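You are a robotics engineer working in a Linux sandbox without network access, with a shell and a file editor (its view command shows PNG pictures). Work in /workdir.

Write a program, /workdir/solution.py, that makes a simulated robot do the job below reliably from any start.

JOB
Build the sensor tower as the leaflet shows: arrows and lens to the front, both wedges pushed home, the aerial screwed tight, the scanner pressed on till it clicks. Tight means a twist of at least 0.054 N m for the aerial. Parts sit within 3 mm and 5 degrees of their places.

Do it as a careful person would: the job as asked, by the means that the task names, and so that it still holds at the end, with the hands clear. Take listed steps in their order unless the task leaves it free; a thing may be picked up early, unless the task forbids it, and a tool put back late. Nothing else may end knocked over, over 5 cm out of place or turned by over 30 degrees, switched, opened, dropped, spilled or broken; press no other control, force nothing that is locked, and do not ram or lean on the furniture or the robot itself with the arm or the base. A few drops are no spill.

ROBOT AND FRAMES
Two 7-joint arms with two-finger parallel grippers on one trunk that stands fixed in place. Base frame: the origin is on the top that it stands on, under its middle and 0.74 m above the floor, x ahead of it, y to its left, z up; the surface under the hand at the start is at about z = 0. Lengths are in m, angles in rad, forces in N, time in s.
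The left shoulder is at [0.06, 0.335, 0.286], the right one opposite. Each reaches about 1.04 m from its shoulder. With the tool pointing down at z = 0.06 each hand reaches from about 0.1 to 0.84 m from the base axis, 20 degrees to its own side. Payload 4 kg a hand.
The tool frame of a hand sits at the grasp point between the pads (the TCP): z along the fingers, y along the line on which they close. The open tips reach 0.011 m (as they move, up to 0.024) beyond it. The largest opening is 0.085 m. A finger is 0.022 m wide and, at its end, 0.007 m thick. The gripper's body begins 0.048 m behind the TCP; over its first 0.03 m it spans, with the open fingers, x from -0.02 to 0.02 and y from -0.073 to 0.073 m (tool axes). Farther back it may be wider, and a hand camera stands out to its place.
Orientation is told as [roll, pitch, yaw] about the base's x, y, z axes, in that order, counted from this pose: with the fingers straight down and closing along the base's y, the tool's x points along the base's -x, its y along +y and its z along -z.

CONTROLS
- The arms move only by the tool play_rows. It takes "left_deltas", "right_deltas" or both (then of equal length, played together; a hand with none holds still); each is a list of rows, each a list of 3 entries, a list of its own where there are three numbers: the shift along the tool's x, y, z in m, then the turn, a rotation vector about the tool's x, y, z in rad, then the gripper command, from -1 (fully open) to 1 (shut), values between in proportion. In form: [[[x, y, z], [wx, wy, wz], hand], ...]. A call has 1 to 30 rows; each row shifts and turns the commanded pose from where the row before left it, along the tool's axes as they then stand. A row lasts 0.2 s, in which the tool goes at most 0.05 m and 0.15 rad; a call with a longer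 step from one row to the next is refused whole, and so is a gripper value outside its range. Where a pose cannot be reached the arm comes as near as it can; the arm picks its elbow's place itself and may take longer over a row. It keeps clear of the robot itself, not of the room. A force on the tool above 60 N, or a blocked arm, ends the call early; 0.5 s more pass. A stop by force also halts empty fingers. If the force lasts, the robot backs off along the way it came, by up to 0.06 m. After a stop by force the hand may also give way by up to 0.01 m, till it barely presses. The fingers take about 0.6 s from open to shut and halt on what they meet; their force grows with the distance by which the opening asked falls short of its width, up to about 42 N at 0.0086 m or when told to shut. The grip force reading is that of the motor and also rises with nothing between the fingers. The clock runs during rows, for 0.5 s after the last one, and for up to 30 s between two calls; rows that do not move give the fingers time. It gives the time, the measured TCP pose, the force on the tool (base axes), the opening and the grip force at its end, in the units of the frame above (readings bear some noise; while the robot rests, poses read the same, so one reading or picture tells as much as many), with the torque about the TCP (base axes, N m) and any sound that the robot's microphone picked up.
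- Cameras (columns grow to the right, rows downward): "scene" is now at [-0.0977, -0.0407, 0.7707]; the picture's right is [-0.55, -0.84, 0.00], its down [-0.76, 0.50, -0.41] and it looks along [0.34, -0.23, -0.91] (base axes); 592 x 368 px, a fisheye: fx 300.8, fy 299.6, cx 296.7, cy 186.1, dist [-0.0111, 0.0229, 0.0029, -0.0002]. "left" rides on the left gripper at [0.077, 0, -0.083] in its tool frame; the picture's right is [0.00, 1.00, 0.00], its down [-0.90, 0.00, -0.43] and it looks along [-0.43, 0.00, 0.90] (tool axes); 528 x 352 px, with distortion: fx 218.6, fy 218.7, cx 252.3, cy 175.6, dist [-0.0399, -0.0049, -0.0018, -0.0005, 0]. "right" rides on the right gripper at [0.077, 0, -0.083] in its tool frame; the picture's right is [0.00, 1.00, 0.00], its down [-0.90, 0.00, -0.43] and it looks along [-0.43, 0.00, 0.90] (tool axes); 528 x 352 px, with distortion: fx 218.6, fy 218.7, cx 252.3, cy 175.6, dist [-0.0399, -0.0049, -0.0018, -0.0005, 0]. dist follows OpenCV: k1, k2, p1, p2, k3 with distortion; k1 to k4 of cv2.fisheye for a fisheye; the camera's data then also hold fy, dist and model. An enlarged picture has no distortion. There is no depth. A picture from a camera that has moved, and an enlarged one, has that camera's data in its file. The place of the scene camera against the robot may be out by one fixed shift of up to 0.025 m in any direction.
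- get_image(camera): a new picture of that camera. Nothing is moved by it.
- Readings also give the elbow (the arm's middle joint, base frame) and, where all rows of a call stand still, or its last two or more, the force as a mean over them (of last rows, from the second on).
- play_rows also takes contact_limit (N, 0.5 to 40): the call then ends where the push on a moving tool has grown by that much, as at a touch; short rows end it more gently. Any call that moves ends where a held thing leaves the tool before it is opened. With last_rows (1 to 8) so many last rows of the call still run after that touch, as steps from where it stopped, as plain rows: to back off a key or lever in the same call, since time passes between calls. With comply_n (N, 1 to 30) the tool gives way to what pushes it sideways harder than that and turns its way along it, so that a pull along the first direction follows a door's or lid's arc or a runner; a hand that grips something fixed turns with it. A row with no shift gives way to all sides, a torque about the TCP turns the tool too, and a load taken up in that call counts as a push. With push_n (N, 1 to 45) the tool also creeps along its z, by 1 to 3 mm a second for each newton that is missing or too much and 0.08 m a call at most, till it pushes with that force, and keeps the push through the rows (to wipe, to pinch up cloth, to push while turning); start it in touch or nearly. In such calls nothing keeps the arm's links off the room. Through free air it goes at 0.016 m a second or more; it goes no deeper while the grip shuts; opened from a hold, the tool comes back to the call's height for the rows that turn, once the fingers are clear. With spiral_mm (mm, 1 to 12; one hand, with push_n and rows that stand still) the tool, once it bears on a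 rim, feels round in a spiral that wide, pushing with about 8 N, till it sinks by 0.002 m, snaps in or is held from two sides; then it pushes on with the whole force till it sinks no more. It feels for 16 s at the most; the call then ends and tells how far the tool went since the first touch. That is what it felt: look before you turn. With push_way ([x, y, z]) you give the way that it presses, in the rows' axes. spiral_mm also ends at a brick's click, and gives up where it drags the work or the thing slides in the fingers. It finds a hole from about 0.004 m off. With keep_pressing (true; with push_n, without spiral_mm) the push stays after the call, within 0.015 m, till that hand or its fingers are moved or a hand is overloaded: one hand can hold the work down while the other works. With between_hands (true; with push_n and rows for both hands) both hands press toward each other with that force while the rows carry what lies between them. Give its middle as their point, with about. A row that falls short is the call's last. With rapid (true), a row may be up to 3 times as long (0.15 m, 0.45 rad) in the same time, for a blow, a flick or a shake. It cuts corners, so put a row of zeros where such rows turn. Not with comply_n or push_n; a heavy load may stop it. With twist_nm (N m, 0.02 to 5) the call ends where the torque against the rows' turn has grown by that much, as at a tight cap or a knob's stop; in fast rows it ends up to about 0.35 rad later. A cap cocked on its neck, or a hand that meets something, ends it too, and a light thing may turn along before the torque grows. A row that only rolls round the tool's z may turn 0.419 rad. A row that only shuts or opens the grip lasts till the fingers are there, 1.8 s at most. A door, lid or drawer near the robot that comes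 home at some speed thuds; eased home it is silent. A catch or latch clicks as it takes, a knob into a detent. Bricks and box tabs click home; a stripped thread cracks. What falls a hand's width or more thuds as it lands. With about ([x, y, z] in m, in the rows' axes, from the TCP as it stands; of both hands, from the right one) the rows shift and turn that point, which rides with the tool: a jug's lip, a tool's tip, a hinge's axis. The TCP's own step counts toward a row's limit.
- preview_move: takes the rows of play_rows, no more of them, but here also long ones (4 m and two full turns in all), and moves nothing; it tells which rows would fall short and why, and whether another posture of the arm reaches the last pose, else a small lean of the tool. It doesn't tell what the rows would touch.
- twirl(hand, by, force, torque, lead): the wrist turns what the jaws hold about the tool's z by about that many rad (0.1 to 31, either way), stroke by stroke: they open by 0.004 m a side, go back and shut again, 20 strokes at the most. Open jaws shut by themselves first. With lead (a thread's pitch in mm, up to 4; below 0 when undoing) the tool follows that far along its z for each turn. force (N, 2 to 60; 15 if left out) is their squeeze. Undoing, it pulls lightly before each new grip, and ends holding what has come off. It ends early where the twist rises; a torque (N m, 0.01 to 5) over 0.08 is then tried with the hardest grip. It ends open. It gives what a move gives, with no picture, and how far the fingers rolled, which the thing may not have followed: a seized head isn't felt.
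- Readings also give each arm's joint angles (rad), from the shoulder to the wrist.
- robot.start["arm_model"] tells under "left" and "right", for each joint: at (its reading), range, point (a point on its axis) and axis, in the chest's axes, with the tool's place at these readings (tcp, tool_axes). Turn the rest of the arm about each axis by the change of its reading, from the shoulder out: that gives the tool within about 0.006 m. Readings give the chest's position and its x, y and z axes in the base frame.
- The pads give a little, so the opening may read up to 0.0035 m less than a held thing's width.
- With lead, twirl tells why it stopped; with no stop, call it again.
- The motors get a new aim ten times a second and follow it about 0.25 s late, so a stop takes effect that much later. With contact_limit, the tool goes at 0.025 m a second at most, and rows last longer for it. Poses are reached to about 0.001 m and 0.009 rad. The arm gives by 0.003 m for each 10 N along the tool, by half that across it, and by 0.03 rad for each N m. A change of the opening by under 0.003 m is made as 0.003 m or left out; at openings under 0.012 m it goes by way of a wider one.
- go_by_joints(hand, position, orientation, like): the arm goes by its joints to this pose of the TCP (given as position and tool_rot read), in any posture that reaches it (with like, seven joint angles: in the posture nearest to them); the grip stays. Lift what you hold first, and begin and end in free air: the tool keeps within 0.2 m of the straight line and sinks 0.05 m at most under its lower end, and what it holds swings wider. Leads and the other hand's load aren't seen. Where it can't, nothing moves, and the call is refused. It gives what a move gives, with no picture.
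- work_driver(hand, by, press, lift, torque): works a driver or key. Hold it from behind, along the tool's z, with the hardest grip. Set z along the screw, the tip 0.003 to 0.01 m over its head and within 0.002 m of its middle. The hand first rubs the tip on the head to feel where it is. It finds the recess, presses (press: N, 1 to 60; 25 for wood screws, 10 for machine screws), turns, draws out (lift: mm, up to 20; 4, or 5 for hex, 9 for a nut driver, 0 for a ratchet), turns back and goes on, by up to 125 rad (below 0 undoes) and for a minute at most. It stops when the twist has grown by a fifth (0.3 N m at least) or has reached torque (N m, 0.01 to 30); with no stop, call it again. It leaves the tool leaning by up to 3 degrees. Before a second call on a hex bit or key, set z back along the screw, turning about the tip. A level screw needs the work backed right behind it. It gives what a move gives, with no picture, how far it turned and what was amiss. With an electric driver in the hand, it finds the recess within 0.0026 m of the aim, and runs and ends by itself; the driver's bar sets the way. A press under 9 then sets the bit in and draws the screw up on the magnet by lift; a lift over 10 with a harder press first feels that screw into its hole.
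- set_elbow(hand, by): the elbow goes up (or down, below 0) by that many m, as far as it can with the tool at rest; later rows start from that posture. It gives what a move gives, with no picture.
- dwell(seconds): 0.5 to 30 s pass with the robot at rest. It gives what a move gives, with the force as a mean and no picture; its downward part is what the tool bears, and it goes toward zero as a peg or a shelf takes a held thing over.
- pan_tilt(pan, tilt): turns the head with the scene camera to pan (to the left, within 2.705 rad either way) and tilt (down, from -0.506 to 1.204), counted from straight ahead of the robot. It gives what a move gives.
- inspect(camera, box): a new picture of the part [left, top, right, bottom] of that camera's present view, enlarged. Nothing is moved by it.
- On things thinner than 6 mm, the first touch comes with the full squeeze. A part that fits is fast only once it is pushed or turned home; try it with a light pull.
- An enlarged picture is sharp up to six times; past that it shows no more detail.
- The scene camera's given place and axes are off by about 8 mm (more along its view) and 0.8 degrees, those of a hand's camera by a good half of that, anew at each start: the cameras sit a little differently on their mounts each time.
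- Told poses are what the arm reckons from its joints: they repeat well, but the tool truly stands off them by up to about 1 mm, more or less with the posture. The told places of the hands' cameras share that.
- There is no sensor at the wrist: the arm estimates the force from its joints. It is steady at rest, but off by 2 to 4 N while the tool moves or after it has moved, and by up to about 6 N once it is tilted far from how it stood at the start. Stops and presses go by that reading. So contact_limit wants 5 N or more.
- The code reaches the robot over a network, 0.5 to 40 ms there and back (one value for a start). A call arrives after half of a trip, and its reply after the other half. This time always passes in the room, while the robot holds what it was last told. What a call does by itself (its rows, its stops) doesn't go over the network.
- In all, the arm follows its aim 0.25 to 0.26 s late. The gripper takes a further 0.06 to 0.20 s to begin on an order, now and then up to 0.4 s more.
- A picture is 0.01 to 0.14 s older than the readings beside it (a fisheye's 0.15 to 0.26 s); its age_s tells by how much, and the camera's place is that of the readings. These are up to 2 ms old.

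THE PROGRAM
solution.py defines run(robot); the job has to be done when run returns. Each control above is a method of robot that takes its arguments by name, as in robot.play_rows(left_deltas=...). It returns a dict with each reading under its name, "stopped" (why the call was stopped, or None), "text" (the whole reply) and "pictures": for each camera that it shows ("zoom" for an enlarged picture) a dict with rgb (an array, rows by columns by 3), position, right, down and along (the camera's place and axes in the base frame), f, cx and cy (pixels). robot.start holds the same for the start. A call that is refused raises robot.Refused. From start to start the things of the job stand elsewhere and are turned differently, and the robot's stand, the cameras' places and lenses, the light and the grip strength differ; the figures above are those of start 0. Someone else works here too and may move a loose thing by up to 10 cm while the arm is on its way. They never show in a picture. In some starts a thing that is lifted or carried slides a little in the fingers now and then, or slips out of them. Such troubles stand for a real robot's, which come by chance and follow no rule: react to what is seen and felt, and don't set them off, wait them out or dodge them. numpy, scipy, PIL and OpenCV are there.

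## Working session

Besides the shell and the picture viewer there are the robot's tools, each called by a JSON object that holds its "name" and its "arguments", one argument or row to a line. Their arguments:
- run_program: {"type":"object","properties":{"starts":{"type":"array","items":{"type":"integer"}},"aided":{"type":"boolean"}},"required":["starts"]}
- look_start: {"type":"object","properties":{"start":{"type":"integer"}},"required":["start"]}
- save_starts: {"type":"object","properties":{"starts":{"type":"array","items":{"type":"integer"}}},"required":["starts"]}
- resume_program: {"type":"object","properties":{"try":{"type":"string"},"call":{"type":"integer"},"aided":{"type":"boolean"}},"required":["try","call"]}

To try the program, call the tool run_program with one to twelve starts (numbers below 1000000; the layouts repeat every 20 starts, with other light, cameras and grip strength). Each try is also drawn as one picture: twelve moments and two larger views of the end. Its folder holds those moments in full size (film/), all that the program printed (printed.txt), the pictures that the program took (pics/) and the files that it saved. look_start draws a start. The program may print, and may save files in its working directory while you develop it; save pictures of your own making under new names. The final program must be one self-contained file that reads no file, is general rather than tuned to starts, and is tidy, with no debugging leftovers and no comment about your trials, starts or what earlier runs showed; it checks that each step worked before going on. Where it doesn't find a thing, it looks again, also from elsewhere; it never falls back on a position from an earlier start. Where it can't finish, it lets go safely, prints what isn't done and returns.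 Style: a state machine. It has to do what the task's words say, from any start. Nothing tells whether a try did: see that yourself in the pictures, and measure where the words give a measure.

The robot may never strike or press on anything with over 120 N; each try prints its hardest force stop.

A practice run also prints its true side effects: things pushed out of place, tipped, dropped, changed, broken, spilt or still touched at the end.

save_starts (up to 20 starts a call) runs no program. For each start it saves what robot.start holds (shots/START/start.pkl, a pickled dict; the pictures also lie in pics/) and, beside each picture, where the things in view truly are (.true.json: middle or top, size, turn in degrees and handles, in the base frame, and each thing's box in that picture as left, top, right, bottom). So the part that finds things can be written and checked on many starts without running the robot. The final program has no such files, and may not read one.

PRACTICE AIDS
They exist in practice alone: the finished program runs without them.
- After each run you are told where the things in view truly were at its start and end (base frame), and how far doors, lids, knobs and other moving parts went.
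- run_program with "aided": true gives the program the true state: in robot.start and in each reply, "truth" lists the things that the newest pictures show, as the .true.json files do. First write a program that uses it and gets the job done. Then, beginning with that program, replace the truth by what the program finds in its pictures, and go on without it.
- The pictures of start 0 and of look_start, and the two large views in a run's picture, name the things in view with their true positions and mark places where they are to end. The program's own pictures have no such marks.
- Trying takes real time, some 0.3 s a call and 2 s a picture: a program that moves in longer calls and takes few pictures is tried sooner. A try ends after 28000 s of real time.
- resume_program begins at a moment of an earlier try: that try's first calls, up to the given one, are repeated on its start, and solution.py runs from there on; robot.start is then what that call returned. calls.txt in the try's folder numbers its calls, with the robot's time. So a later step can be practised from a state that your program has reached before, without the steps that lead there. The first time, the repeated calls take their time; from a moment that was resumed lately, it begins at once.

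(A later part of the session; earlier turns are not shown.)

```bash
cd /workdir; cat dev/f_sight.py
```

```text
# ---------------------------------------------------------------- finding things
# A score is the likeness of the colours plus the support of the edges, 2 at best.

LIKELY, SURE = 0.9, 1.25


def corners_of(items, margin=0.0):
    return np.vstack([apply(T, shape.corners + margin * np.sign(shape.corners - shape.middle)) for shape, T in items])


def square(x, y, half):
    return np.array([(x + a, y + b, z) for a in (-half, half) for b in (-half, half) for z in (0, 0.03)])


def refit(view, items, T, reach, hiders, play=1.0):
    """Fits the items of a frame that stands near T; gives the score and the frame's pose."""
    shape, first = items[0]
    centre = shift(*apply(T @ first, shape.middle)[:2])
    slack = [reach, reach, play * 0.5 * MM, play * 0.003, play * 0.003, min(0.3, 2 * reach / shape.radius)]
    fit = view.fit(placed(items, inv(centre) @ T), centre, slack, reach, hiders)
    T = fit.T @ inv(centre) @ T
    return fit.support + view.likeness(placed(items, T), hiders), T


def best(scored):
    return max(scored, key=lambda pair: pair[0], default=(0.0, None))


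def right_way_round(view, items, T, hiders):
    """Fits the items near T, also turned about, and keeps the way round that suits best."""
    shape, first = items[0]
    centre = shift(*apply(T @ first, shape.middle))
    yaws = (0, 90, 180, 270) if shape in (CAMERA, BASE) else (0, 180)
    found = [refit(view, items, centre @ turn(z=yaw * DEG) @ inv(centre) @ T, 0.007, hiders) for yaw in yaws]
    if shape in MARKS:
        marks = [view.fit([(MARKS[shape], P @ first)], HERE, [1e-5] * 6, MM, hiders).support for _, P in found]
    else:
        marks = [0.15] + [0] * len(yaws)
    note("   round", [round(s, 2) for s, _ in found], np.round(marks, 2))  #DBG
    return best((score + mark, (score, P)) for (score, P), mark in zip(found, marks))[1]


class Sight:
    """Keeps the world's poses up to date from the cameras."""

    def __init__(self, link, world):
        self.link, self.world = link, world
        self.head, self.mount = None, HERE
        self.false_leads = []

    def scene(self, points):
        return self.link.enlarge("scene", self.head @ self.mount, self.mount, points)

    def hands(self):
        return [item for arm in self.world.arms for item in hand_at(arm.T, arm.gap)] + [(STANDS, HERE)]

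    def room(self):
        """Finds the table and the leaflet on it."""
        world = self.world
        self.link.call("pan_tilt", pan=0.0, tilt=1.204)
        self.head = self.link.enlarge("scene", HERE, HERE, None).told
        view, hiders = self.scene(square(0.3, 0, 0.5)), [(COLUMN, HERE), *self.hands()]
        fits = [view.fit([(TABLE, HERE)], shift(x, y), [0.05, 0.05, 0.01, 0.01, 0.01, 0.01], 0.05, hiders)
                for x in (0.15, 0.21, 0.27, 0.33) for y in (-0.12, -0.04, 0.04, 0.12)]
        table = max(fits, key=lambda fit: fit.support)
        fits = [view.fit([(LEAFLET, HERE)], flat(table.T[0, 3] + x, y, 0, -90 * DEG),
                         [0.03, 0.03, 0.005, 0.005, 0.005, 0.04], 0.04, hiders)
                for x in (0.24, 0.28) for y in np.arange(-0.24, 0.25, 0.04)]
        leaflet = max(fits, key=lambda fit: fit.support)
        note("room", P6(table.T), round(table.support, 2), P6(leaflet.T), round(leaflet.support, 2))  #DBG
        world.table, world.leaflet = shift(*table.T[:2, 3]), levelled(leaflet.T)

    def seek(self, views, items, rests, yaws, others):
        """The pose on the table at which the items suit any of these pictures best, or None."""
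        shape, found = items[0][0], []
        for view in views:
            mask = view.covered(others)
            for guess in view.guesses(items, rests, np.array(yaws) * DEG, self.world.on_table, mask, 4):
                score, T = refit(view, items, guess, max(0.005, shape.radius / 8), others)
                middle = apply(T @ items[0][1], shape.middle)
                known = any(s is shape and np.linalg.norm(middle - at) < 0.015 for s, at in self.false_leads)
                if not known and view.shows(corners_of(placed(items[:1], T))).mean() > 0.7:
                    found.append((score, T))
        score, T = best(found)
        note("   seek", name_of(shape), sorted([round(s, 2) for s, _ in found])[::-1][:5], T is not None and P6(T))  #DBG
        return T if score > LIKELY else None

    def still_there(self, views, items, T, others):
        if T is None:
            return False
        views = [view for view in views if view.shows(corners_of(placed(items, T))).all()]
        score, seen = best(refit(view, items, T, 0.005, others) for view in views[:2])
        note("   still", name_of(items[0][0]), round(score, 2), seen is not None and O6(T, seen))  #DBG
        return score > SURE and apart(T, seen)[0] < 0.005

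    def tower(self, views):
        """Finds the base, with what is built on it, anywhere in these pictures."""
        world = self.world
        if not self.still_there(views, world.tower(), world.base, world.around() + self.hands()):
            others = [(COLUMN, HERE), (LEAFLET, world.leaflet), *self.hands()]
            T = self.seek(views, world.tower(), [HERE], range(0, 360, 10), others)
            if T is None:
                raise Trouble("the base isn't in sight")
            view = self.scene(corners_of([(BASE, T)], 0.02))
            world.base = levelled(right_way_round(view, world.tower(), T, others)[1])

    def survey(self, views, parts):
        """Checks that the holder and these loose parts are where they were, and looks for them if not."""
        world, hands = self.world, self.hands()
        tower = [(COLUMN, HERE), (LEAFLET, world.leaflet), *placed(world.tower(), world.base), *hands]
        if not self.still_there(views, world.stock(), world.holder, tower):
            T = self.seek(views[:1], world.stock(), [HERE], range(0, 360, 10), tower)
            if T is not None:
                view = self.scene(corners_of(placed(world.stock(), T), 0.02))
                world.set_holder(right_way_round(view, world.stock(), T, tower)[1])
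        parts = sorted((part for part in parts if part.berth is None), key=lambda part: -part.shape.radius)
        for part in parts:
            if not self.still_there(views[::-1], [(part.shape, HERE)], part.T, world.things(part) + hands):
                part.T = None
        for part in parts:
            if part.T is None:
                self.look_for(part, views if part.shape.radius > 0.05 else views[1:])

    def look_for(self, part, views):
        rests = part.kind.rests if part.handled else part.kind.rests[:1]
        yaws = [0] if part.kind.round and not part.handled else range(0, 360, 12)
        part.T = self.seek(views, [(part.shape, HERE)], rests, yaws, self.world.things(part) + self.hands())

    def overview(self):
        """The whole table from the head, then closer pictures that cover it."""
        squares = [(0.28, 0, 0.48)] + [(x, y, 0.2) for x in (0.07, 0.38) for y in (-0.33, 0, 0.33)]
        return [self.scene(square(*each)) for each in squares]

    def calibrate_hand(self, arm, seen):
        """Finds how the camera sits on the hand, and the base's true place, from fits of the base."""
        def misfit(x):
            mount, base = pose(x[:3], x[3:6]), flat(x[6], x[7], 0, x[8])
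            rows = [x[:6] / np.repeat([0.003, 0.006], 3)]
            for view, fit in seen:
                spread = np.linalg.inv(fit.weight + np.eye(6)) + np.diag(np.repeat([0.5 * MM, 0.002], 3) ** 2)
                error = offset(base, view.told @ mount @ inv(view.T) @ fit.T)
                rows.append(np.linalg.solve(np.linalg.cholesky(spread), error))
            return np.concatenate(rows)

        base = self.world.base
        x = least_squares(misfit, np.r_[np.zeros(6), base[:2, 3], yaw_of(base)], x_scale=0.001).x
        arm.mount, self.world.base = pose(x[:3], x[3:6]), flat(x[6], x[7], 0, x[8])
        note("mount", arm.name, P6(arm.mount), P6(self.world.base), np.round(misfit(x), 1))  #DBG

    def calibrate_head(self):
        """Corrects the scene camera's place by the base, whose true place the hands have told."""
        world = self.world
        view = self.scene(corners_of([(BASE, world.base)], 0.04))
        hiders = [(COLUMN, HERE), *self.hands()]
        starts = [shift(x, y) @ world.base for x in (-0.02, 0, 0.02) for y in (-0.02, 0, 0.02)]
        fits = [view.fit(world.tower(), T, [0.03, 0.03, 0.03, 0.01, 0.01, 0.03], 0.015, hiders) for T in starts]
        fit = max(fits, key=lambda fit: fit.support)
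        self.mount = inv(self.head) @ world.base @ inv(fit.T) @ view.T
        note("head", P6(self.mount), round(fit.support, 2))  #DBG

    def loose(self, arm, part, first):
        """Measures a loose part from the hand; true if it is about where it was thought to be."""
        world, items = self.world, [(part.shape, HERE)]
        view = arm.look(corners_of([(part.shape, part.T)], 0.02))
        if part.berth is not None and first:
            score, T = refit(view, world.stock(), world.holder, 0.008, self.hands())
            note("   holder", round(score, 2), O6(world.holder, T))  #DBG
            if score > LIKELY:
                world.set_holder(T)
        hiders = world.things(part) + self.hands()
        if first and part.berth is None and len(part.kind.turns) == 1:
            score, T = right_way_round(view, items, part.T, hiders)
        else:
            score, T = refit(view, items, part.T, 0.007 if first and part.berth is None else 0.003, hiders)
        if part.kind.round and lean_of(T) < 0.1:
            T = frame(T[:3, 3], part.T[:3, :3])
        note("   loose", round(score, 2), O6(part.T, T), P6(T))  #DBG
        if score > LIKELY:
            part.T = T
        return score > LIKELY

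    def held(self, arm, part, hold, grip):
        """The pose of the held part in the hand. It is taken to have slid from `hold` only if that shows clearly."""
        view = arm.look(corners_of([(part.shape, arm.T @ hold)], 0.006))
        hiders, down = hand_at(view.tool, arm.gap) + self.world.things(part), -view.tool[2, :3]
        pivot = pose(apply(inv(grip.T), grip.touch), (0, math.atan2(down[0], down[2]), 0))
        items = [(part.shape, inv(pivot) @ hold)]
        lever = abs(apply(items[0][1], part.shape.middle)[0]) / MM
        trace_held(view, arm, part, hold, apply(inv(grip.T), grip.touch), hiders)  #DBG

        def fit(fall, pitch, play):
            start = view.tool @ pivot @ pose((0, 0, fall * MM), (0, pitch * DEG, 0))
            slack = np.array([play[0], 1.5, play[1], 0.2, play[2], 3 if part.shape is ROOF else 0.4])
            found = view.fit(items, start, slack * np.repeat([MM, DEG], 3), 0.003, hiders)
            return view.fit(items, found.T, np.array([30, 10, 30, 0.1, 30, 1]) * 1e-7, MM, hiders)

        guesses = [(fit(0, 0, (0.15, 0.15, 0.15)), 0.0)]
        if guesses[0][0].support < 0.92:
            guesses += [(fit(fall, 0, (0.3, 2, min(3, 0.5 + 0.15 * lever))), 0.05) for fall in (0, 3, 6, 9, 12)]
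            guesses += [(fit(fall, pitch, (2, 3, 5)), 0.22) for fall in (0, 4, 8) for pitch in (-10, -5, 0, 5, 10)]
            for part_ in (guesses[:1], guesses[1:6], guesses[6:]):  #DBG
                f = max(part_, key=lambda g: g[0].support)[0]  #DBG
                note("      guess", round(f.support, 2), O6(view.tool @ pivot, f.T))  #DBG
        found = max(guesses, key=lambda guess: guess[0].support - guess[1])[0]
        note("   held", round(found.support, 2), O6(view.tool @ pivot, found.T))  #DBG
        if found.support < 0.5:
            raise Trouble(f"the {part.name} isn't seen in the hand")
        return inv(view.tool) @ found.T @ items[0][1]

    def mates(self, arm, part, hold):
        """Measures the tower; gives the base's pose going by the things that take the part, or None."""
        world = self.world
        view = arm.look(corners_of(placed(world.tower(part.mates), world.base), 0.008))
        hiders = [(part.shape, view.tool @ hold), *self.hands(), *world.around(part)]
        score, T = refit(view, world.tower(skip=part), levelled(world.base), 0.005, hiders)
        note("   tower", round(score, 2), O6(world.base, T))  #DBG
        if score < LIKELY:
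            return None
        world.base = T
        if part.mates == ["base"]:
            return T
        mates, centre = world.tower(part.mates), shift(*part.seat[:3, 3])
        hiders += placed([item for item in world.tower(skip=part) if not any(item[1] is P for _, P in mates)], T)
        slack = [MM, MM, 0.3 * MM, 0.2 * DEG, 0.2 * DEG, DEG]
        fit = view.fit(placed(mates, inv(centre)), T @ centre, slack, 0.002, hiders)
        note("   mates", round(fit.support, 2), O6(T @ centre, fit.T))  #DBG
        return fit.T @ inv(centre)

    def view_tower(self, arm):
        """A picture of the tower from the hand; the base's pose is renewed by it."""
        world = self.world
        view = arm.look(corners_of(placed(world.tower(), world.base), 0.005))
        score, base = refit(view, world.tower(), levelled(world.base), 0.005, world.around() + self.hands())
        note("   tower", round(score, 2), O6(world.base, base))  #DBG
        if score > LIKELY:
            world.base = base
        view.base, view.hands = world.base, self.hands()
        return view

    def sits(self, views, part):
        """Where a built-in part sits on the base, looking from its seat back along its way in; None if unseen."""
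        world, found = self.world, []
        for back in np.arange(0, part.kind.entries[0] + 0.006, 0.005):
            for view in views:
                hiders = world.around(part) + placed(world.tower(skip=part), view.base) + view.hands
                start = view.base @ part.spot @ shift(*-back * part.kind.way)
                fit = view.fit([(part.shape, HERE)], start, [1.5 * MM] * 3 + [1.5 * DEG] * 3, 0.003, hiders)
                likeness = view.likeness([(part.shape, fit.T)], hiders, band=False)
                note("   sits", part.name, round(fit.support, 2), round(likeness, 2), O6(view.base @ part.spot, fit.T))  #DBG
                if likeness > 0:
                    found.append((fit.support - 0.1 * bool(back), inv(view.base) @ fit.T))
            if best(found)[0] > 0.8:
                break
        support, T = best(found)
        return T if support > 0.5 else None
```

```bash
cd /workdir; cat dev/e_world.py
```

```text
# ---------------------------------------------------------------- the workplace and the planning

# The table top with the walls behind it and to its left, in the table's frame.
ROOM = Shape(block(-900, 500, -900, 700, -200, 0), block(400, 600, -900, 700, 0, 1500),
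             block(-900, 600, 600, 800, 0, 1500))
HOVER = 0.07  # how far back from a grip the hand stands to look
LIFT = 0.055  # how far a part is lifted before it is carried
PICK_SPARE, DROP_SPARE = 0.016, 0.008  # how much wider than the part the fingers open
Stop = collections.namedtuple("Stop", "T q swivel")
Goal = collections.namedtuple("Goal", "T near over turn cost")  # turn: against the seat; None on the table
Plan = collections.namedtuple("Plan", "arm grip pick place goal")


class Trouble(Exception):
    """Something didn't go as planned."""


class Part:
    """A part of the kit. T is where it lies while it is loose; `spot` where it sits on the base once built in."""

    def __init__(self, name, kind, seat, mates, berth):
        self.name, self.kind, self.shape = name, KINDS[kind], KINDS[kind].shape
        self.seat, self.mates, self.berth = seat, mates, berth
        self.T = self.spot = None
        self.handled = self.done = False
        self.doubts = collections.Counter()  # how often each pair of an arm and a grip has failed on it


def balls_of(poses, local):
    """Balls carried along by each of these poses."""
    return np.vstack([np.c_[apply(T, local[:, :3]), local[:, 3]] for T in poses])


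def clearance(balls, items):
    """The least distance, up to 0.03, between the balls and the items."""
    least = 0.03
    for shape, T in items:
        local, margin = apply(inv(T), balls[:, :3]), balls[:, 3:] + max(least, 0)
        near = np.all((local > shape.box[0] - margin) & (local < shape.box[1] + margin), axis=1)
        if near.any():
            least = min(least, shape.distance(local[near], balls[near, 3]).min())
    return least


class World:
    """What is known of the things on the table, and the moves that keep clear of them."""

    def __init__(self, arms):
        self.arms = arms
        self.table = self.leaflet = self.holder = self.base = None
        self.parts = [Part(*step) for step in STEPS]

    def tower(self, names=None, skip=None):
        """The base and what is built in, in the base's frame."""
        named = [("base", BASE, HERE)] + [(p.name, p.shape, p.spot) for p in self.parts
                                          if p.spot is not None and p is not skip]
        return [(shape, T) for name, shape, T in named if names is None or name in names]

    def stock(self):
        """What still stands in the holder, and the holder, in the holder's frame."""
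        return [(HOLDER, HERE)] + [(p.shape, p.berth) for p in self.parts if p.berth is not None]

    def set_holder(self, T):
        self.holder = levelled(T)
        for part in self.parts:
            if part.berth is not None:
                part.T = self.holder @ part.berth

    def around(self, skip=None):
        """All things on the table but the tower and the part to skip."""
        things = [(COLUMN, HERE), (LEAFLET, self.leaflet), (HOLDER, self.holder)]
        things += [(p.shape, p.T) for p in self.parts if p is not skip and p.spot is None]
        return [(shape, T) for shape, T in things if T is not None]

    def things(self, skip=None):
        return self.around(skip) + (placed(self.tower(skip=skip), self.base) if self.base is not None else [])

    def on_table(self, spots):
        return np.all(np.abs(spots - self.table[:2, 3]) < (0.4, 0.6), axis=1)

    def hand_room(self, poses, gaps, skip=None, load=(), extra=()):
        """The clearance of a hand with its load at these poses."""
        local = np.vstack([fingers(round(gap / MM)).wire for gap in gaps] + [apply(T, s.wire) for s, T in load])
        balls = balls_of(poses, np.vstack([bare(local), HAND_BALLS]))
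        return clearance(balls, [(ROOM, self.table), (STANDS, HERE), *self.things(skip), *extra])

    def arm_room(self, arm, q, parked=True):
        """The clearance of an arm in these postures from the room and from the other arm."""
        def body(chain, q):
            return np.vstack([chain.links(q), balls_of(chain.forward(q)[0], HAND_BALLS)])

        other = self.arms[arm is self.arms[0]]
        mine, theirs = body(arm.chain, q), body(other.chain, (other.PARKED if parked else other.q)[None])
        between = np.linalg.norm(mine[:, None, :3] - theirs[:, :3], axis=2) - mine[:, 3:] - theirs[:, 3]
        fixed = [(ROOM, self.table), (COLUMN, HERE), (LEAFLET, self.leaflet)]
        return min(between.min() - 0.02, clearance(arm.chain.links(q), fixed), clearance(mine, fixed[:1]) + 0.01)

    def stops(self, arm, chains):
        """For each chain of poses, a Stop at its first pose if the arm reaches all of them alike, else None."""
        chains = np.array(chains)
        found = [None] * len(chains)
        for swivel in arm.SWIVELS:
            todo = [k for k, stop in enumerate(found) if stop is None]
            if todo:
                q, ok = arm.chain.inverse(chains[todo].reshape(-1, 4, 4), swivel)
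                q, ok = q.reshape(len(todo), -1, 7), ok.reshape(len(todo), -1)
                for k, postures, reached in zip(todo, q, ok):
                    if reached.all() and np.ptp(postures, axis=0).max() < 1.2:
                        found[k] = Stop(chains[k, 0], postures[0], swivel)
        return found

    def posture(self, arm, T, swivel=0.0):
        for each in (swivel, *arm.SWIVELS):
            q, ok = arm.chain.inverse([T], each)
            if ok[0]:
                return q[0]
        return None

    def vantages(self, arm, target, distance, count):
        """Postures, as unlike as can be, in which the hand's camera faces the target from this far."""
        tools = [turn(z=yaw * DEG) @ DOWN for yaw in range(0, 360, 15)]
        tools = [shift(*target - apply(T @ arm.lens, (0, 0, distance))) @ T for T in tools]
        found = [stop.q for stop in self.stops(arm, [[T] for T in tools]) if stop and abs(stop.q[6]) < 2.2
                 and min(self.hand_room([stop.T], [FULL_GAP]), self.arm_room(arm, stop.q[None])) > 0.02]
        found.sort(key=lambda q: q[6])
        return [found[k] for k in np.unique(np.linspace(0, len(found) - 1, count).astype(int))] if found else []

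    def seat(self, part, S, base):
        """The part's goal in the tower, with its poses just before it goes in and above the whole tower."""
        T = base @ part.seat @ S
        way = T[:3, :3] @ part.kind.way
        near = shift(*-way * (part.kind.entries[0] + 5 * MM) + UP * (abs(way[2]) < 0.5) * MM) @ T
        top = max(apply(P, shape.corners)[:, 2].max() for shape, P in self.tower(skip=part) if shape is not AERIAL)
        return Goal(T, near, shift(z=max(0.0, top + 0.018 - near[2, 3])) @ near, S, 0.0)

    def free_spots(self, part, count=8):
        """Places on the table, handy for both arms, where the part can be put down."""
        spots = np.mgrid[0.1:0.55:0.03, -0.5:0.52:0.03].reshape(2, -1).T
        spots = spots[np.all(np.abs(spots - self.table[:2, 3]) < (0.3, 0.5), axis=1)]
        balls = np.c_[spots, np.full(len(spots), 0.02), np.full(len(spots), part.shape.radius)]
        room = np.min([shape.distance(apply(inv(T), balls[:, :3]), balls[:, 3])
                       for shape, T in [(STANDS, HERE), *self.things(part)]], axis=0)
        reach = np.array([np.linalg.norm(spots - arm.chain.points[1, :2], axis=1) for arm in self.arms])
        costs = np.abs(reach - 0.42).min(0) + 2 * np.maximum(reach.max(0) - 0.62, 0) - 6 * np.minimum(room, 0.06)
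        chosen = []
        for k in np.argsort(costs):
            if room[k] > 0.005 and all(np.linalg.norm(spots[k] - spot) > 0.06 for spot, _ in chosen):
                chosen.append((spots[k], 2 * costs[k]))
        return chosen[:count]

    def pick_room(self, part, T, width):
        return self.hand_room(line(T, T @ shift(z=-HOVER), 0.012), [width, min(width + PICK_SPARE, FULL_GAP)], part)

    def picks(self, part, lies, arm, grips):
        """The pairs of a grip and a Stop with which this arm reaches the part where it lies."""
        starts = part.kind.turns if part.kind.round else [HERE]
        tools = [(grip, lies @ S @ grip.T) for grip in grips for S in starts]
        tools = [(grip, T) for grip, T in tools if lean_of(T @ DOWN) < STEEPEST]
        stops = self.stops(arm, [(T, T @ shift(z=-HOVER), shift(z=LIFT) @ T) for _, T in tools])
        return [(grip, stop) for (grip, _), stop in zip(tools, stops) if stop]

    def places(self, arm, grips, goals):
        """For each grip, the pairs of a goal and a Stop with which this arm reaches it."""
        tools = [(grip, goal) for grip in grips for goal in goals if lean_of(goal.T @ grip.T @ DOWN) < STEEPEST]
        stops = self.stops(arm, [[P @ grip.T for P in goal[:3]] + [goal.T @ grip.T @ shift(z=-HOVER)]
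                                 for grip, goal in tools])
        found = collections.defaultdict(list)
        for (grip, goal), stop in zip(tools, stops):
            if stop:
                found[grip].append((goal, stop))
        return found

    def plans(self, part, picks, goals, active):
        """Yields the workable ways from these picks, given for each arm, to these goals, the best first."""
        def effort(stop):
            lean = lean_of(stop.T @ DOWN)
            return 1.5 * lean + 0.25 * (lean > 0.1) + abs(stop.swivel) + 2 * max(0, 0.9 - stop.q[3])

        def room(plan, stop):
            if id(stop) not in rooms:
                width = plan.grip.width
                if stop is plan.pick:
                    hand = self.pick_room(part, stop.T, width) - 0.5 * MM
                else:
                    poses = [*line(stop.T, stop.T @ shift(z=-HOVER), 0.012), *line(stop.T, plan.goal.near @ plan.grip.T)]
                    hand = self.hand_room(poses, [width, min(width + DROP_SPARE, FULL_GAP)], part)
                rooms[id(stop)] = min(hand, self.arm_room(plan.arm, stop.q[None]))
            return rooms[id(stop)]

        rooms, queue = {}, []
        for arm, reached in zip(self.arms, picks):
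            places = self.places(arm, list(dict.fromkeys(grip for grip, _ in reached)), goals)
            for grip, pick in reached:
                fixed = (grip.cost + 0.5 * part.doubts[arm, grip] + 0.3 * (arm is not active)
                         + effort(pick) + 0.05 * np.abs(pick.q - arm.q).max())
                for goal, place in places[grip]:
                    cost = (fixed + goal.cost + effort(place) + 0.15 * np.abs(place.q - pick.q).max()
                            + 0.2 * abs(place.q[6]) * (part.shape is AERIAL))
                    queue.append((cost, len(queue), False, Plan(arm, grip, pick, place, goal)))
        heapq.heapify(queue)
        while queue:
            cost, number, checked, plan = heapq.heappop(queue)
            if checked:
                yield plan
            elif room(plan, plan.pick) > 0 and room(plan, plan.place) > 0.3 * MM:
                tight = sum(max(0, 0.008 - room(plan, stop)) for stop in (plan.pick, plan.place))
                heapq.heappush(queue, (cost + 80 * tight, number, True, plan))

    def seats(self, part):
        return [self.seat(part, S, self.base) for S in part.kind.turns]

    def landings(self, part, poses):
        """Goals on the table for a part that is to lie in one of these ways."""
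        found = [(flat(*spot, 0, yaw * DEG) @ T, cost) for spot, cost in self.free_spots(part)
                 for yaw in range(0, 360, 30) for T in poses]
        return [Goal(T, shift(z=0.01) @ T, shift(z=LIFT) @ T, None, cost) for T, cost in found]

    def direct(self, part, lies, active):
        """Yields the ways to take the part from where it lies straight to its seat."""
        picks = [self.picks(part, lies, arm, part.kind.grips) for arm in self.arms]
        return self.plans(part, picks, self.seats(part), active)

    def staged(self, part, active):
        """Yields the ways to put the part down where it is easier to take, or nearer to upright."""
        kind = part.kind
        picks = [[(grip, stop) for grip, stop in self.picks(part, part.T, arm, kind.all_grips)
                  if self.pick_room(part, stop.T, grip.width) > 0.5 * MM] for arm in self.arms]
        for rest in np.argsort(kind.turnings):
            poses = [kind.rests[rest] @ S for S in (kind.turns if kind.round and rest else [HERE])]
            fit = [[(grip, stop) for grip, stop in reached if any(kind.usable(T, grip) for T in poses)]
                   for reached in picks]
            fit = [sorted(reached, key=lambda pair: lean_of(pair[1].T @ DOWN))[:12] for reached in fit]
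            if not any(fit) or np.isinf(kind.turnings[rest]):
                continue
            tried = set()
            for plan in self.plans(part, fit, self.landings(part, poses[::2]), active):
                if id(plan.goal) not in tried and len(tried) < 25:
                    tried.add(id(plan.goal))
                    if rest or next(self.direct(part, plan.goal.T, plan.arm), None):
                        yield plan

    def onward(self, part, arm, grip, goals):
        """The best way to one of these goals for a part that is in the hand, or None."""
        picks = [[(grip, Stop(arm.T, arm.q, 0.0))] * (each is arm) for each in self.arms]
        return next(self.plans(part, picks, goals, arm), None)

    def route(self, arm, goal, gap, part=None, load=()):
        """Postures that lead from the arm's own to `goal` in straight lines of the joints, or None."""
        rooms = {}

        def room(a, b):
            key = (*a, *b)
            if key not in rooms:
                q = np.linspace(a, b, 2 + int(np.abs(b - a) @ (0.7, 0.7, 0.4, 0.6, 0.3, 0.35, 0.12) / 0.02))
                rooms[key] = min(self.hand_room(arm.chain.forward(q)[0], [gap], part, load),
                                 self.arm_room(arm, q, parked=False) + 0.01)
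            return rooms[key]

        def raised(q):
            T = arm.chain.forward(q[None])[0][0]
            above, ok = arm.chain.inverse([shift(z=z) @ T for z in (0.03, 0.07, 0.12, 0.2)], q[2])
            return [[]] + [[p] for p in above[ok] if np.abs(p - q).max() < 1.2]

        start = arm.q
        margins = [min(0.016, room(q, q) - 2 * MM) for q in (start, goal)]
        routes = []
        for (i, first), (j, last) in itertools.product(enumerate(raised(start)), enumerate(raised(goal))):
            middle = ((first or [start])[0] + (last or [goal])[0]) / 2
            bends = [(0, 0), (-0.15, 0), (-0.35, 0), (-0.35, 0.4), (-0.35, -0.4), (-0.7, 0)]
            for k, (shoulder, elbow) in enumerate(bends):
                via = middle + (0, shoulder, 0, elbow, 0, -shoulder - elbow, 0)
                if k == 0 or np.all((via > arm.chain.limits[0] + 0.05) & (via < arm.chain.limits[1] - 0.05)):
                    routes.append((i + j + bool(i) + bool(j) + 2.5 * k, first, [via] * bool(k), last))
        for _, first, via, last in sorted(routes, key=lambda route: route[0]):
            path = [start, *first, *via, *last, goal]
            least = [0.016] * (len(path) - 1)
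            least[0] = margins[0]
            least[-1] = min(least[-1], margins[1])
            if all(room(a, b) > margin for a, b, margin in zip(path, path[1:], least)):
                return path[1:]
        return None
```

```bash
cd /workdir; cat dev/hdr.py dev/a_geom.py
```

```text
import collections
import functools
import heapq
import itertools
import math

import cv2
import numpy as np
from scipy import ndimage
from scipy.optimize import least_squares
from scipy.sparse.csgraph import shortest_path
from scipy.spatial.transform import Rotation


# ---------------------------------------------------------------- geometry
# A pose is a 4x4 matrix. Shapes are drawn in mm; everything else is in m.

MM = 0.001
DEG = math.pi / 180
UP = np.array([0.0, 0.0, 1.0])
HERE = np.eye(4)


def pose(at=(0, 0, 0), turn=(0, 0, 0)):
    """A pose from a place and a rotation vector."""
    return frame(at, cv2.Rodrigues(np.array(turn, float))[0])


def frame(at, axes):
    T = np.eye(4)
    T[:3, :3], T[:3, 3] = axes, at
    return T


def shift(x=0.0, y=0.0, z=0.0):
    return frame((x, y, z), np.eye(3))


def turn(x=0.0, y=0.0, z=0.0):
    return pose(turn=(x, y, z))


def flat(x, y, z, yaw):
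    return pose((x, y, z), (0, 0, yaw))


def inv(T):
    return frame(-T[:3, :3].T @ T[:3, 3], T[:3, :3].T)


def apply(T, points):
    return np.asarray(points) @ T[:3, :3].T + T[:3, 3]


def rotvec(T):
    return Rotation.from_matrix(T[:3, :3]).as_rotvec()


def offset(A, B):
    """The shift and the turn from pose A to pose B, in A's axes."""
    D = inv(A) @ B
    return np.r_[D[:3, 3], rotvec(D)]


def moved(T, by):
    """The pose that lies at this offset from T."""
    return T @ pose(by[:3], by[3:])


def apart(A, B):
    """The distance and the angle between two poses."""
    by = offset(A, B)
    return np.linalg.norm(by[:3]), np.linalg.norm(by[3:])


def line(start, goal, step=0.008):
    """Poses from start to goal, at most a step (and three times as many rad) apart."""
    whole = offset(start, goal)
    count = math.ceil(max(np.linalg.norm(whole[:3]), np.linalg.norm(whole[3:]) / 3, 1e-9) / step)
    return [moved(start, whole * k / count) for k in range(count + 1)]


def yaw_of(T):
    return math.atan2(T[1, 0], T[0, 0])


def levelled(T):
    return flat(*T[:2, 3], 0, yaw_of(T))


def lean_of(T):
    return math.acos(np.clip(T[2, 2], -1, 1))


def wrap(angle):
    return (angle + math.pi) % (2 * math.pi) - math.pi


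def unit(v):
    return v / (np.linalg.norm(v, axis=-1, keepdims=True) + 1e-12)


def bare(points):
    """Points as balls of no size."""
    return np.c_[points, np.zeros(len(points))]


def rect(x0, x1, y0, y1, radius=0.0):
    if not radius:
        return [(x0, y0), (x1, y0), (x1, y1), (x0, y1)]
    r = radius
    centres = [(x1 - r, y0 + r), (x1 - r, y1 - r), (x0 + r, y1 - r), (x0 + r, y0 + r)]
    return [(x + r * math.cos(a), y + r * math.sin(a)) for k, (x, y) in enumerate(centres)
            for a in np.linspace(k - 1, k, 5) * math.pi / 2]


def disc(radius, x=0.0, y=0.0, sides=32):
    return [(x + radius * math.sin(a), y + radius * math.cos(a))
            for a in np.arange(sides) * 2 * math.pi / sides]


def mirrored(half):
    """A whole outline from its half at x > 0."""
    return list(half) + [(-x, y) for x, y in reversed(half) if x]


class Prism:
    """An outline with holes, drawn out along the x, y or z axis; with no depth it is a print."""

    AXES = {"z": np.eye(3), "y": np.eye(3)[:, [0, 2, 1]], "x": np.eye(3)[:, [1, 2, 0]]}

    def __init__(self, colour, outline, low, high, axis="z", holes=(), bevel=0.0):
        self.colour, self.axes, self.bevel = colour, self.AXES[axis], bevel * MM
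        self.low, self.high, self.solid = low * MM, high * MM, high > low
        self.rings = []
        for k, ring in enumerate([outline, *holes]):
            anticlockwise = cv2.contourArea(np.float32(ring), True) > 0
            self.rings.append(MM * np.array(ring if anticlockwise == (k == 0) else ring[::-1], float))
        self.starts = np.vstack(self.rings)
        self.ends = np.vstack([np.roll(ring, -1, 0) for ring in self.rings])
        self.box = np.c_[[self.starts.min(0), self.starts.max(0)], [self.low, self.high]]

    def edges(self):
        """Rows of: start, end, the normals of the two faces, bevel, whether it lies in a smooth face."""
        rows = []
        for ring in self.rings:
            run = unit(np.roll(ring, -1, 0) - ring)
            out = np.c_[run[:, 1], -run[:, 0], np.zeros(len(ring))]
            for i, (a, b) in enumerate(zip(ring, np.roll(ring, -1, 0))):
                if not self.solid:
                    rows.append([*a, self.high, *b, self.high, *UP, *unit(UP + 1e-3 * out[i]), 0, 0])
                    continue
                rows.append([*a, self.high, *b, self.high, *UP, *out[i], self.bevel, 0])
                rows.append([*a, self.low, *b, self.low, *-UP, *out[i], self.bevel, 0])
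                convex = run[i - 1, 0] * run[i, 1] > run[i - 1, 1] * run[i, 0]
                smooth = run[i - 1] @ run[i] > 0.85
                rows.append([*a, self.low, *a, self.high, *out[i - 1], *out[i],
                             self.bevel * (convex and not smooth), smooth])
        rows = np.array(rows, float)
        rows[:, :12] = (rows[:, :12].reshape(-1, 3) @ self.axes.T).reshape(-1, 12)
        return rows

    def skin(self, spacing):
        """Evenly spread rows of a point on the faces and its normal."""
        def spread(a, b):
            n = max(1, round(np.linalg.norm(b - a) / spacing))
            return np.linspace(a, b, 2 * n + 1)[1::2]

        grid = np.array(list(itertools.product(*(spread(*self.box[:, k]) for k in (0, 1)))))
        caps = [(self.high, UP), (self.low, -UP)][:1 + self.solid]
        rows = [[*p, z, *normal] for p in grid[self.covers(grid)] for z, normal in caps]
        if self.solid:
            run = self.ends - self.starts
            passed = np.cumsum(np.linalg.norm(run, axis=1))
            for s in spread(0.0, passed[-1]):
                k = np.searchsorted(passed, s)
                way = unit(run[k])
                rows += [[*self.ends[k] - way * (passed[k] - s), z, way[1], -way[0], 0]
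                         for z in spread(self.low, self.high)]
        return (np.reshape(rows, (-1, 3)) @ self.axes.T).reshape(-1, 6)

    def covers(self, flat_points):
        """Which points of the outline's plane lie in the outline."""
        p, a, b = flat_points[:, None], self.starts, self.ends
        spans = (a[:, 1] > p[..., 1]) != (b[:, 1] > p[..., 1])
        x = a[:, 0] + (p[..., 1] - a[:, 1]) * (b[:, 0] - a[:, 0]) / (b[:, 1] - a[:, 1] + 1e-15)
        return (spans & (p[..., 0] < x)).sum(1) % 2 == 1

    def distance(self, points, radii):
        """How far these balls are from the prism; below 0 where they reach into it."""
        p = points @ self.axes
        beyond = np.maximum(self.box[0] - p, p - self.box[1])
        gap = np.linalg.norm(np.maximum(beyond, 0), axis=1) - radii
        near = np.flatnonzero(gap < 0.03)
        if len(near):
            run, to = self.ends - self.starts, p[near, None, :2] - self.starts
            along = np.clip((to * run).sum(2) / (run * run).sum(1), 0, 1)
            side = np.linalg.norm(to - along[..., None] * run, axis=2).min(1)
            both = np.c_[np.where(self.covers(p[near, :2]), -side, side), beyond[near, 2]]
            gap[near] = np.linalg.norm(np.maximum(both, 0), axis=1) + np.minimum(both.max(1), 0) - radii[near]
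        return gap

    def blocks(self, points, eye):
        """Which lines of sight from the points to the eye pass through this prism."""
        def side(origin, way, q):
            return way[..., 0] * (q[..., 1] - origin[..., 1]) - way[..., 1] * (q[..., 0] - origin[..., 0])

        hit = np.zeros(len(points), bool)
        p = points @ self.axes
        sight = eye @ self.axes - p
        t = (self.box[:, None] - p) / np.where(np.abs(sight) < 1e-9, 1e-9, sight)
        enter, leave = np.maximum(t.min(0).max(1), 0), np.minimum(t.max(0).min(1), 1)
        near = np.flatnonzero(enter <= leave)
        if len(near):
            u, v = ((p[near, :2] + sight[near, :2] * at[near, None])[:, None] for at in (enter, leave))
            a, b = self.starts, self.ends
            crosses = (side(a, b - a, u) * side(a, b - a, v) < 0) & (side(u, v - u, a) * side(u, v - u, b) < 0)
            hit[near] = crosses.any(1) | self.covers((u + v)[:, 0] / 2)
        return hit


class Shape:
    """A thing made of prisms; the first one gives its main colour."""

    def __init__(self, *prisms):
        self.prisms, self.colour = prisms, prisms[0].colour
        rows = np.vstack([prism.edges() for prism in prisms])
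        self.a, self.b, self.n1, self.n2 = (rows[:, k:k + 3] for k in (0, 3, 6, 9))
        self.bevel, self.smooth = rows[:, 12], rows[:, 13] > 0
        self.box = np.array([np.minimum(self.a, self.b).min(0), np.maximum(self.a, self.b).max(0)])
        self.middle, self.radius = self.box.mean(0), np.linalg.norm(np.ptp(self.box, axis=0)) / 2
        self.corners = np.array(list(itertools.product(*self.box.T)))

    def skin(self):
        """Points spread over the faces, their normals and their colours."""
        rows = [prism.skin(min(self.radius / 7, np.ptp(prism.box, axis=0).max() / (5 if prism.solid else 12)))
                for prism in self.prisms]
        colours = np.concatenate([[prism.colour] * len(r) for prism, r in zip(self.prisms, rows)])
        return *np.hsplit(np.vstack(rows), 2), colours

    def wire(self):
        """Points on the edges, one in each cell of a 6 mm grid."""
        edge, part = self.along_edges(4 * MM)
        points = np.vstack([self.a, self.a[edge] + (self.b - self.a)[edge] * part[:, None]])
        return points[np.unique(np.round(points / (6 * MM)), axis=0, return_index=True)[1]]

    def distance(self, points, radii):
        return np.min([prism.distance(points, radii) for prism in self.prisms if prism.solid], axis=0)

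    def blocks(self, points, eye):
        return np.any([prism.blocks(points, eye) for prism in self.prisms], axis=0)

    def along_edges(self, spacing):
        """Evenly spread places on the edges, as edge numbers and fractions."""
        counts = np.maximum(1, np.round(np.linalg.norm(self.b - self.a, axis=1) / spacing)).astype(int)
        edge = np.repeat(np.arange(len(counts)), counts)
        return edge, (np.arange(len(edge)) - (np.cumsum(counts) - counts)[edge] + 0.5) / counts[edge]

    def outline(self, spacing, eye):
        """Points on the edges that show from the eye, the edges' directions, the ways out of the thing,
        and which points lie on the silhouette."""
        edge, part = self.along_edges(spacing)
        run = self.b[edge] - self.a[edge]
        length = np.linalg.norm(run, axis=1)
        point, run = self.a[edge] + run * part[:, None], unit(run)
        n1, n2, sight = self.n1[edge], self.n2[edge], unit(eye - point)
        face1, face2 = (n1 * sight).sum(1) > 0, (n2 * sight).sum(1) > 0
        rim = face1 != face2
        mid, across = unit(n1 + n2), unit(np.cross(run, sight))
        across *= np.where((across * np.where(rim[:, None], mid, n2 - n1)).sum(1) < 0, -1, 1)[:, None]
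        inset = mid / (mid * n1).sum(1, keepdims=True)
        rounded = point + self.bevel[edge, None] * (np.where(rim[:, None], across, mid) - inset)
        sparse = np.diff(np.floor(np.cumsum(np.minimum(length / spacing, 1))), prepend=0) > 0
        shows = np.where(self.smooth[edge], rim, face1 | face2) & sparse
        shows[shows] = ~self.blocks((point + 0.25 * MM * (mid + sight))[shows], eye)
        return rounded[shows], run[shows], across[shows], rim[shows]


def block(x0, x1, y0, y1, z0, z1, colour="grey"):
    return Prism(colour, rect(x0, x1, y0, y1), z0, z1)
```

```bash
cd /workdir; cat dev/b_parts.py
```

```text
# ---------------------------------------------------------------- the kit
# Each shape has its foot at z = 0 and its front towards -y.

BASE = Shape(
    Prism("blue", rect(-95, 95, -85, 85, 10), 4, 16.6, bevel=0.3,
          holes=[rect(x - 6.9, x + 6.9, y - 12.75, y + 12.75) for x in (-45, 45) for y in (-21.1, 21.1)]),
    Prism("black", rect(-25.6, 25.6, -18.6, 18.6), 16.6, 21.7, holes=[rect(-22.6, 22.6, -15.6, 15.6)]),
    Prism("cream", mirrored([(0, -82), (9, -70), (3.2, -70), (3.2, -60)]), 16.65, 16.65))
GYRO = Shape(
    Prism("red", rect(-22, 22, -15, 15), 0, 22, bevel=1.0),
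    Prism("white", mirrored([(0, -11), (9, 2), (3.1, 2), (3.1, 11.3)]), 22.05, 22.05))
WALL = Shape(Prism("blue", mirrored(
    [(9.1, 12), (9.1, 1.5), (10.6, 0), (31.4, 0), (32.9, 1.5), (32.9, 12), (64, 12), (64, 82), (53.1, 82),
     (51.9, 80.8), (51.9, 46.5), (38.1, 46.5), (38.1, 80.8), (36.9, 82), (17.9, 82), (17.9, 114.7),
     (15.9, 116.7)]), -6.3, 6.3, "y", holes=[rect(-7, 7, 93.8, 104.5)], bevel=0.3))
PANEL_HALF = [(36.9, 0), (38.1, 1.2), (38.1, 35.5), (51.9, 35.5), (51.9, 1.2), (53.1, 0), (64, 0), (64, 69.9)]
REAR = Shape(Prism("blue", mirrored(PANEL_HALF), -6.3, 6.3, "y", holes=[rect(-22, 22, 40, 56.2, 3)], bevel=0.3))
FRONT = Shape(Prism("blue", mirrored(PANEL_HALF + [(14.8, 69.9), (13.6, 68.7), (13.6, 39.7)]), -6.3, 6.3, "y",
                    bevel=0.3))
CAMERA = Shape(
    Prism("grey", mirrored([(19.8, -13), (19.8, -0.7), (13.1, -0.7), (13.1, 13.05), (19.8, 13.05), (19.8, 18)]),
          0, 28.6, bevel=0.8),
    Prism("black", disc(8, 0, 11.5, 24), -18, -13, "y", bevel=0.8))
ROOF = Shape(
    Prism("blue", rect(-80, 80, -62, 62, 8), 0, 12.6, bevel=0.3,
          holes=[rect(x - 6.95, x + 6.95, -18.65, 18.65) for x in (-45, 45)]),
    Prism("black", disc(15.15), 12.6, 24, bevel=1.2),
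    Prism("brass", disc(5.85, 56, 46, 6), 12.6, 16),
    Prism("brass", disc(3, 56, 46, 16), 16, 24.6, bevel=1.0))
WEDGE = Shape(Prism("yellow", [(18, 0), (18, 26), (4.1, 26), (4.1, 9.8), (-8.9, 9.8), (-18, 6), (-18, 1.5), (-16, 0)],
                    -6.3, 6.3, "y", bevel=0.8))
AERIAL = Shape(
    Prism("black", disc(5.8, sides=24), 13, 38, bevel=1.0),
    Prism("black", disc(3.85, sides=16), 38, 85, bevel=2.0),
    Prism("brass", disc(6.8, sides=24), 0, 13, bevel=0.5))
SCANNER = Shape(
    Prism("black", disc(27), 0, 22.2, holes=[disc(15.4)]),
    Prism("black", disc(24.3), 22.2, 46.5, bevel=3.0),
    Prism("orange", disc(24.6), 24.1, 27.2))
HOLDER = Shape(
    block(-90, 90, -100, 100, 0, 12, "wood"),
    *(block(-51, 21, y + side - 4, y + side + 4, 12, 34, "wood") for y in (-75, -25, 25, 75) for side in (-11, 11)))
LEAFLET = Shape(Prism("white", [(-96.5, 0), (96.5, 0), (96.5, 3), (45, 265), (42, 265)], -210, 210, "x"))
TABLE = Shape(Prism("table", rect(-400, 400, -600, 600), 0, 0))
MARKS = {BASE: Shape(BASE.prisms[2]), GYRO: Shape(GYRO.prisms[1]), ROOF: Shape(*ROOF.prisms[2:])}  # tell the way round


# The gripper, in the tool frame. The balls (x, y, z, radius) go round its body, its cameras and the wrist.
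FULL_GAP = 0.085
PALM = Shape(block(-21, 21, -32, 32, -78, -56))
DOWN = frame((0, 0, 0), np.diag([-1.0, 1.0, -1.0]))
HAND_BALLS = MM * np.array(
    [(0, y, -68, 21) for y in (-20, 0, 20)] + [(0, 0, z, 41) for z in (-112, -135)]
    + [(0, 0, z, 46) for z in range(-160, -300, -27)] + [(82, y, -98, 23) for y in (-8, 8)]
    + [(50, 0, -105, 20), (-42, 0, -100, 23)] + [(62, y, -154, 24) for y in (-28, 0, 28)], float)


def protrusion(gap):
    """How far the fingertips reach beyond the TCP at this opening."""
    return math.sqrt(0.05715 ** 2 - (gap / 2 - 0.0055) ** 2) - 0.0325


@functools.lru_cache(None)
def fingers(gap_mm):
    """Both fingers at this opening."""
    y, tip, shut = gap_mm / 2, protrusion(gap_mm * MM) / MM, 1 - gap_mm * MM / FULL_GAP
    knuckle = [(y + 2, tip - 37.5), (y + 14, tip - 37.5), (y + 31, tip - 47), (69 - 8 * shut, 26 * shut - 86),
               (64 - 6 * shut, 22 * shut - 94), (8, -90), (8, -72)]
    outlines = [(rect(y, y + 7, tip - 37.5, tip), 11), (rect(y + 7, y + 13, tip - 37.5, tip - 6.5), 7.5),
                (knuckle, 18), (knuckle, 6)]
    return Shape(*(Prism("black", [(side * a, b) for a, b in outline], -half, half, "x")
                   for outline, half in outlines for side in (-1, 1)))


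class Grip:
    """A way to hold a part: the middle of the pads' touch, the width between them, how far the fingertips
    go beyond that middle (all in mm), and the tool's axes."""

    def __init__(self, at, width, depth, axes, cost):
        self.touch, self.width, self.cost = np.array(at) * MM, width * MM, cost
        self.T = shift(*self.touch) @ axes @ shift(z=depth * MM - protrusion(self.width))


def from_above(at, width, depth, yaws=(0, 180), leans=(0, 12, -12, 24, -24, 36, -36), cost=0.0):
    return [Grip(at, width, depth, turn(z=yaw * DEG) @ turn(y=lean * DEG) @ DOWN, cost)
            for yaw in yaws for lean in leans]


def all_round(at, width, depth, axis):
    """The grips that close along this axis of the part, from every side."""
    onto = {"x": turn(z=90 * DEG), "y": HERE, "z": turn(x=90 * DEG)}[axis]
    return [Grip(at, width, depth, onto @ turn(y=lean * DEG) @ turn(z=flip * DEG) @ DOWN, 0.5)
            for lean in ROUND for flip in (0, 180)]


def resting(shape, up):
    """The pose of a shape that lies on z = 0 with its middle over the origin and this side of it up."""
    R = frame((0, 0, 0), Rotation.align_vectors([UP], [up])[0].as_matrix())
    return shift(*-apply(R, shape.middle)[:2], -apply(R, shape.a)[:, 2].min()) @ R


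ROUND = range(0, 360, 15)
SIDES = [(0, 1, 0), (0, -1, 0), (1, 0, 0), (-1, 0, 0), (0, 0, -1)]
STEEPEST = 52 * DEG


class Kind:
    """What is the same for all parts of one kind.

    grips: those it can be built in with; shifts: further ones, good for moving it or turning it over;
    entries: the distances (mm) from its seat at which it meets what takes it; way: its way in;
    turns: the yaws at which it looks the same; sides: those that may be up when it has fallen."""

    def __init__(self, shape, grips, shifts, entries, way=(0, 0, -1), turns=(0,), sides=SIDES):
        self.shape, self.grips, self.shifts = shape, grips, shifts
        self.entries, self.way = np.array(entries) * MM, np.array(way, float)
        self.turns, self.round = [turn(z=yaw * DEG) for yaw in turns], len(turns) > 2
        self.rests = [resting(shape, up) for up in [UP, *sides]]

    def all_grips(self):
        """The grips with which nothing but the pads touches the part."""
        def free(grip):
            hand = np.vstack([HAND_BALLS, bare(fingers(round(grip.width / MM) + 2).wire)])
            return self.shape.distance(apply(grip.T, hand[:, :3]), hand[:, 3]).min() > 0
        return self.grips + [grip for grip in self.shifts if free(grip)]

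    def usable(self, T, grip):
        """Whether this grip can be had on a part that lies on the table at T."""
        tool = T @ grip.T
        return (lean_of(tool @ DOWN) < STEEPEST
                and apply(tool, fingers(round(grip.width / MM)).wire)[:, 2].min() > 0.7 * MM)

    def turnings(self):
        """For each way to lie, how often the part has to be put down anew before it stands upright."""
        usable = np.array([[any(self.usable(rest @ S, grip) for S in (self.turns if self.round else [HERE]))
                            for grip in self.all_grips] for rest in self.rests])
        return shortest_path((usable @ usable.T).astype(float), indices=0)


KINDS = {
    "gyro": Kind(
        GYRO, from_above((0, 0, 16), 30, 6.5) + from_above((0, 0, 16), 44, 6.5, (90, 270)),
        [grip for axis, width in zip("xyz", (44, 30, 22)) for grip in all_round((0, 0, 11), width, 1.5, axis)],
        [5.1]),
    "wall": Kind(
        WALL, from_above((0, 0, 107), 12.6, 14),
        all_round((0, 0, 100), 35.8, -3.5, "x") + all_round((0, 0, 100), 35.8, 4, "x")
        + [grip for x in (-50, 0, 50) for grip in all_round((x, 0, 30), 12.6, 10, "y")],
        [12], turns=(0, 180)),
    "rear panel": Kind(
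        REAR, from_above((0, 0, 60), 12.6, 18),
        [grip for x in (-48, 48) for grip in all_round((x, 0, 53), 12.6, 9, "y")]
        + [grip for x in (-25, 25) for depth in (-3.5, 4) for grip in all_round((x, 0, 35), 70, depth, "z")],
        [70, 34.5], turns=(0, 180)),
    "front panel": Kind(
        FRONT, from_above((0, 0, 33), 12.6, 7.5, leans=[0])
        + from_above((22, 0, 58), 12.6, 11, cost=0.7) + from_above((-22, 0, 58), 12.6, 11, cost=0.7),
        [grip for x in (-48, 48) for grip in all_round((x, 0, 53), 12.6, 9, "y")]
        + [grip for x in (-25, 25) for depth in (-3.5, 4) for grip in all_round((x, 0, 35), 70, depth, "z")],
        [70, 34.5], turns=(0, 180)),
    "camera": Kind(
        CAMERA, from_above((0, 2.5, 25), 31, 4),
        all_round((0, -3, 14.3), 39.6, 3, "x") + all_round((0, 2, 14.3), 28.6, 3, "z"), [30]),
    "roof": Kind(ROOF, from_above((0, 0, 19), 30.3, 5, ROUND, [0]), [], [35], sides=[]),
    "wedge": Kind(
        WEDGE, from_above((16.5, 0, 16), 12.6, 9),
        all_round((10, 0, 11), 12.6, 1.5, "y") + all_round((11, 0, 13), 26, -3.5, "z")
        + all_round((11, 0, 22), 13.9, -3.5, "x") + all_round((0, 0, 4), 36, -3.5, "x"),
        [22.1], way=(-1, 0, 0), sides=SIDES[:3] + [(0.67, 0, -0.74)]),
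    "aerial": Kind(
        AERIAL, from_above((0, 0, 32), 11.6, 7, [0], [0]), all_round((0, 0, 26), 11.6, -3.5, "y"),
        [8.6, 3.8], turns=ROUND, sides=[(1, 0, 0.04)]),
    "scanner": Kind(
        SCANNER, from_above((0, 0, 37), 48.6, 8), all_round((0, 0, 15), 54, 3, "y"),
        [11.5], turns=ROUND, sides=[(1, 0, 0), (0, 0, -1)]),
}

PINCHES = from_above((4.7, 0, 17.5), 26.5, 5.5, (90, 270), (0, 15, -15))  # on a wedge's head and the tab before it

# The leaflet's steps in their order: name, kind, place on the base, what takes it, place on the holder.
WALLS = ["left wall", "right wall"]
STEPS = [
    ("gyro module", "gyro", shift(z=0.0166), ["base"], None),
    ("left wall", "wall", flat(-0.045, 0, 0.0046, 90 * DEG), ["base"], shift(-0.015, 0.075, 0.012)),
    ("right wall", "wall", flat(0.045, 0, 0.0046, 90 * DEG), ["base"], shift(-0.015, 0.025, 0.012)),
    ("rear panel", "rear panel", shift(0, 0.045, 0.0166), WALLS, shift(-0.015, -0.025, 0.012)),
    ("front panel", "front panel", shift(0, -0.045, 0.0166), WALLS, shift(-0.015, -0.075, 0.012)),
    ("camera", "camera", shift(0, -0.0512, 0.0564), ["front panel"], None),
    ("roof", "roof", shift(z=0.0866), WALLS, None),
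    ("left wedge", "wedge", flat(-0.0472, 0, 0.0992, 180 * DEG), ["left wall"], None),
    ("right wedge", "wedge", flat(0.0472, 0, 0.0992, 0), ["right wall"], None),
    ("aerial", "aerial", shift(0.056, 0.046, 0.1026), ["roof"], shift(0.077, 0.05, 0.012)),
    ("scanner", "scanner", shift(z=0.0992), ["roof"], None),
]
```

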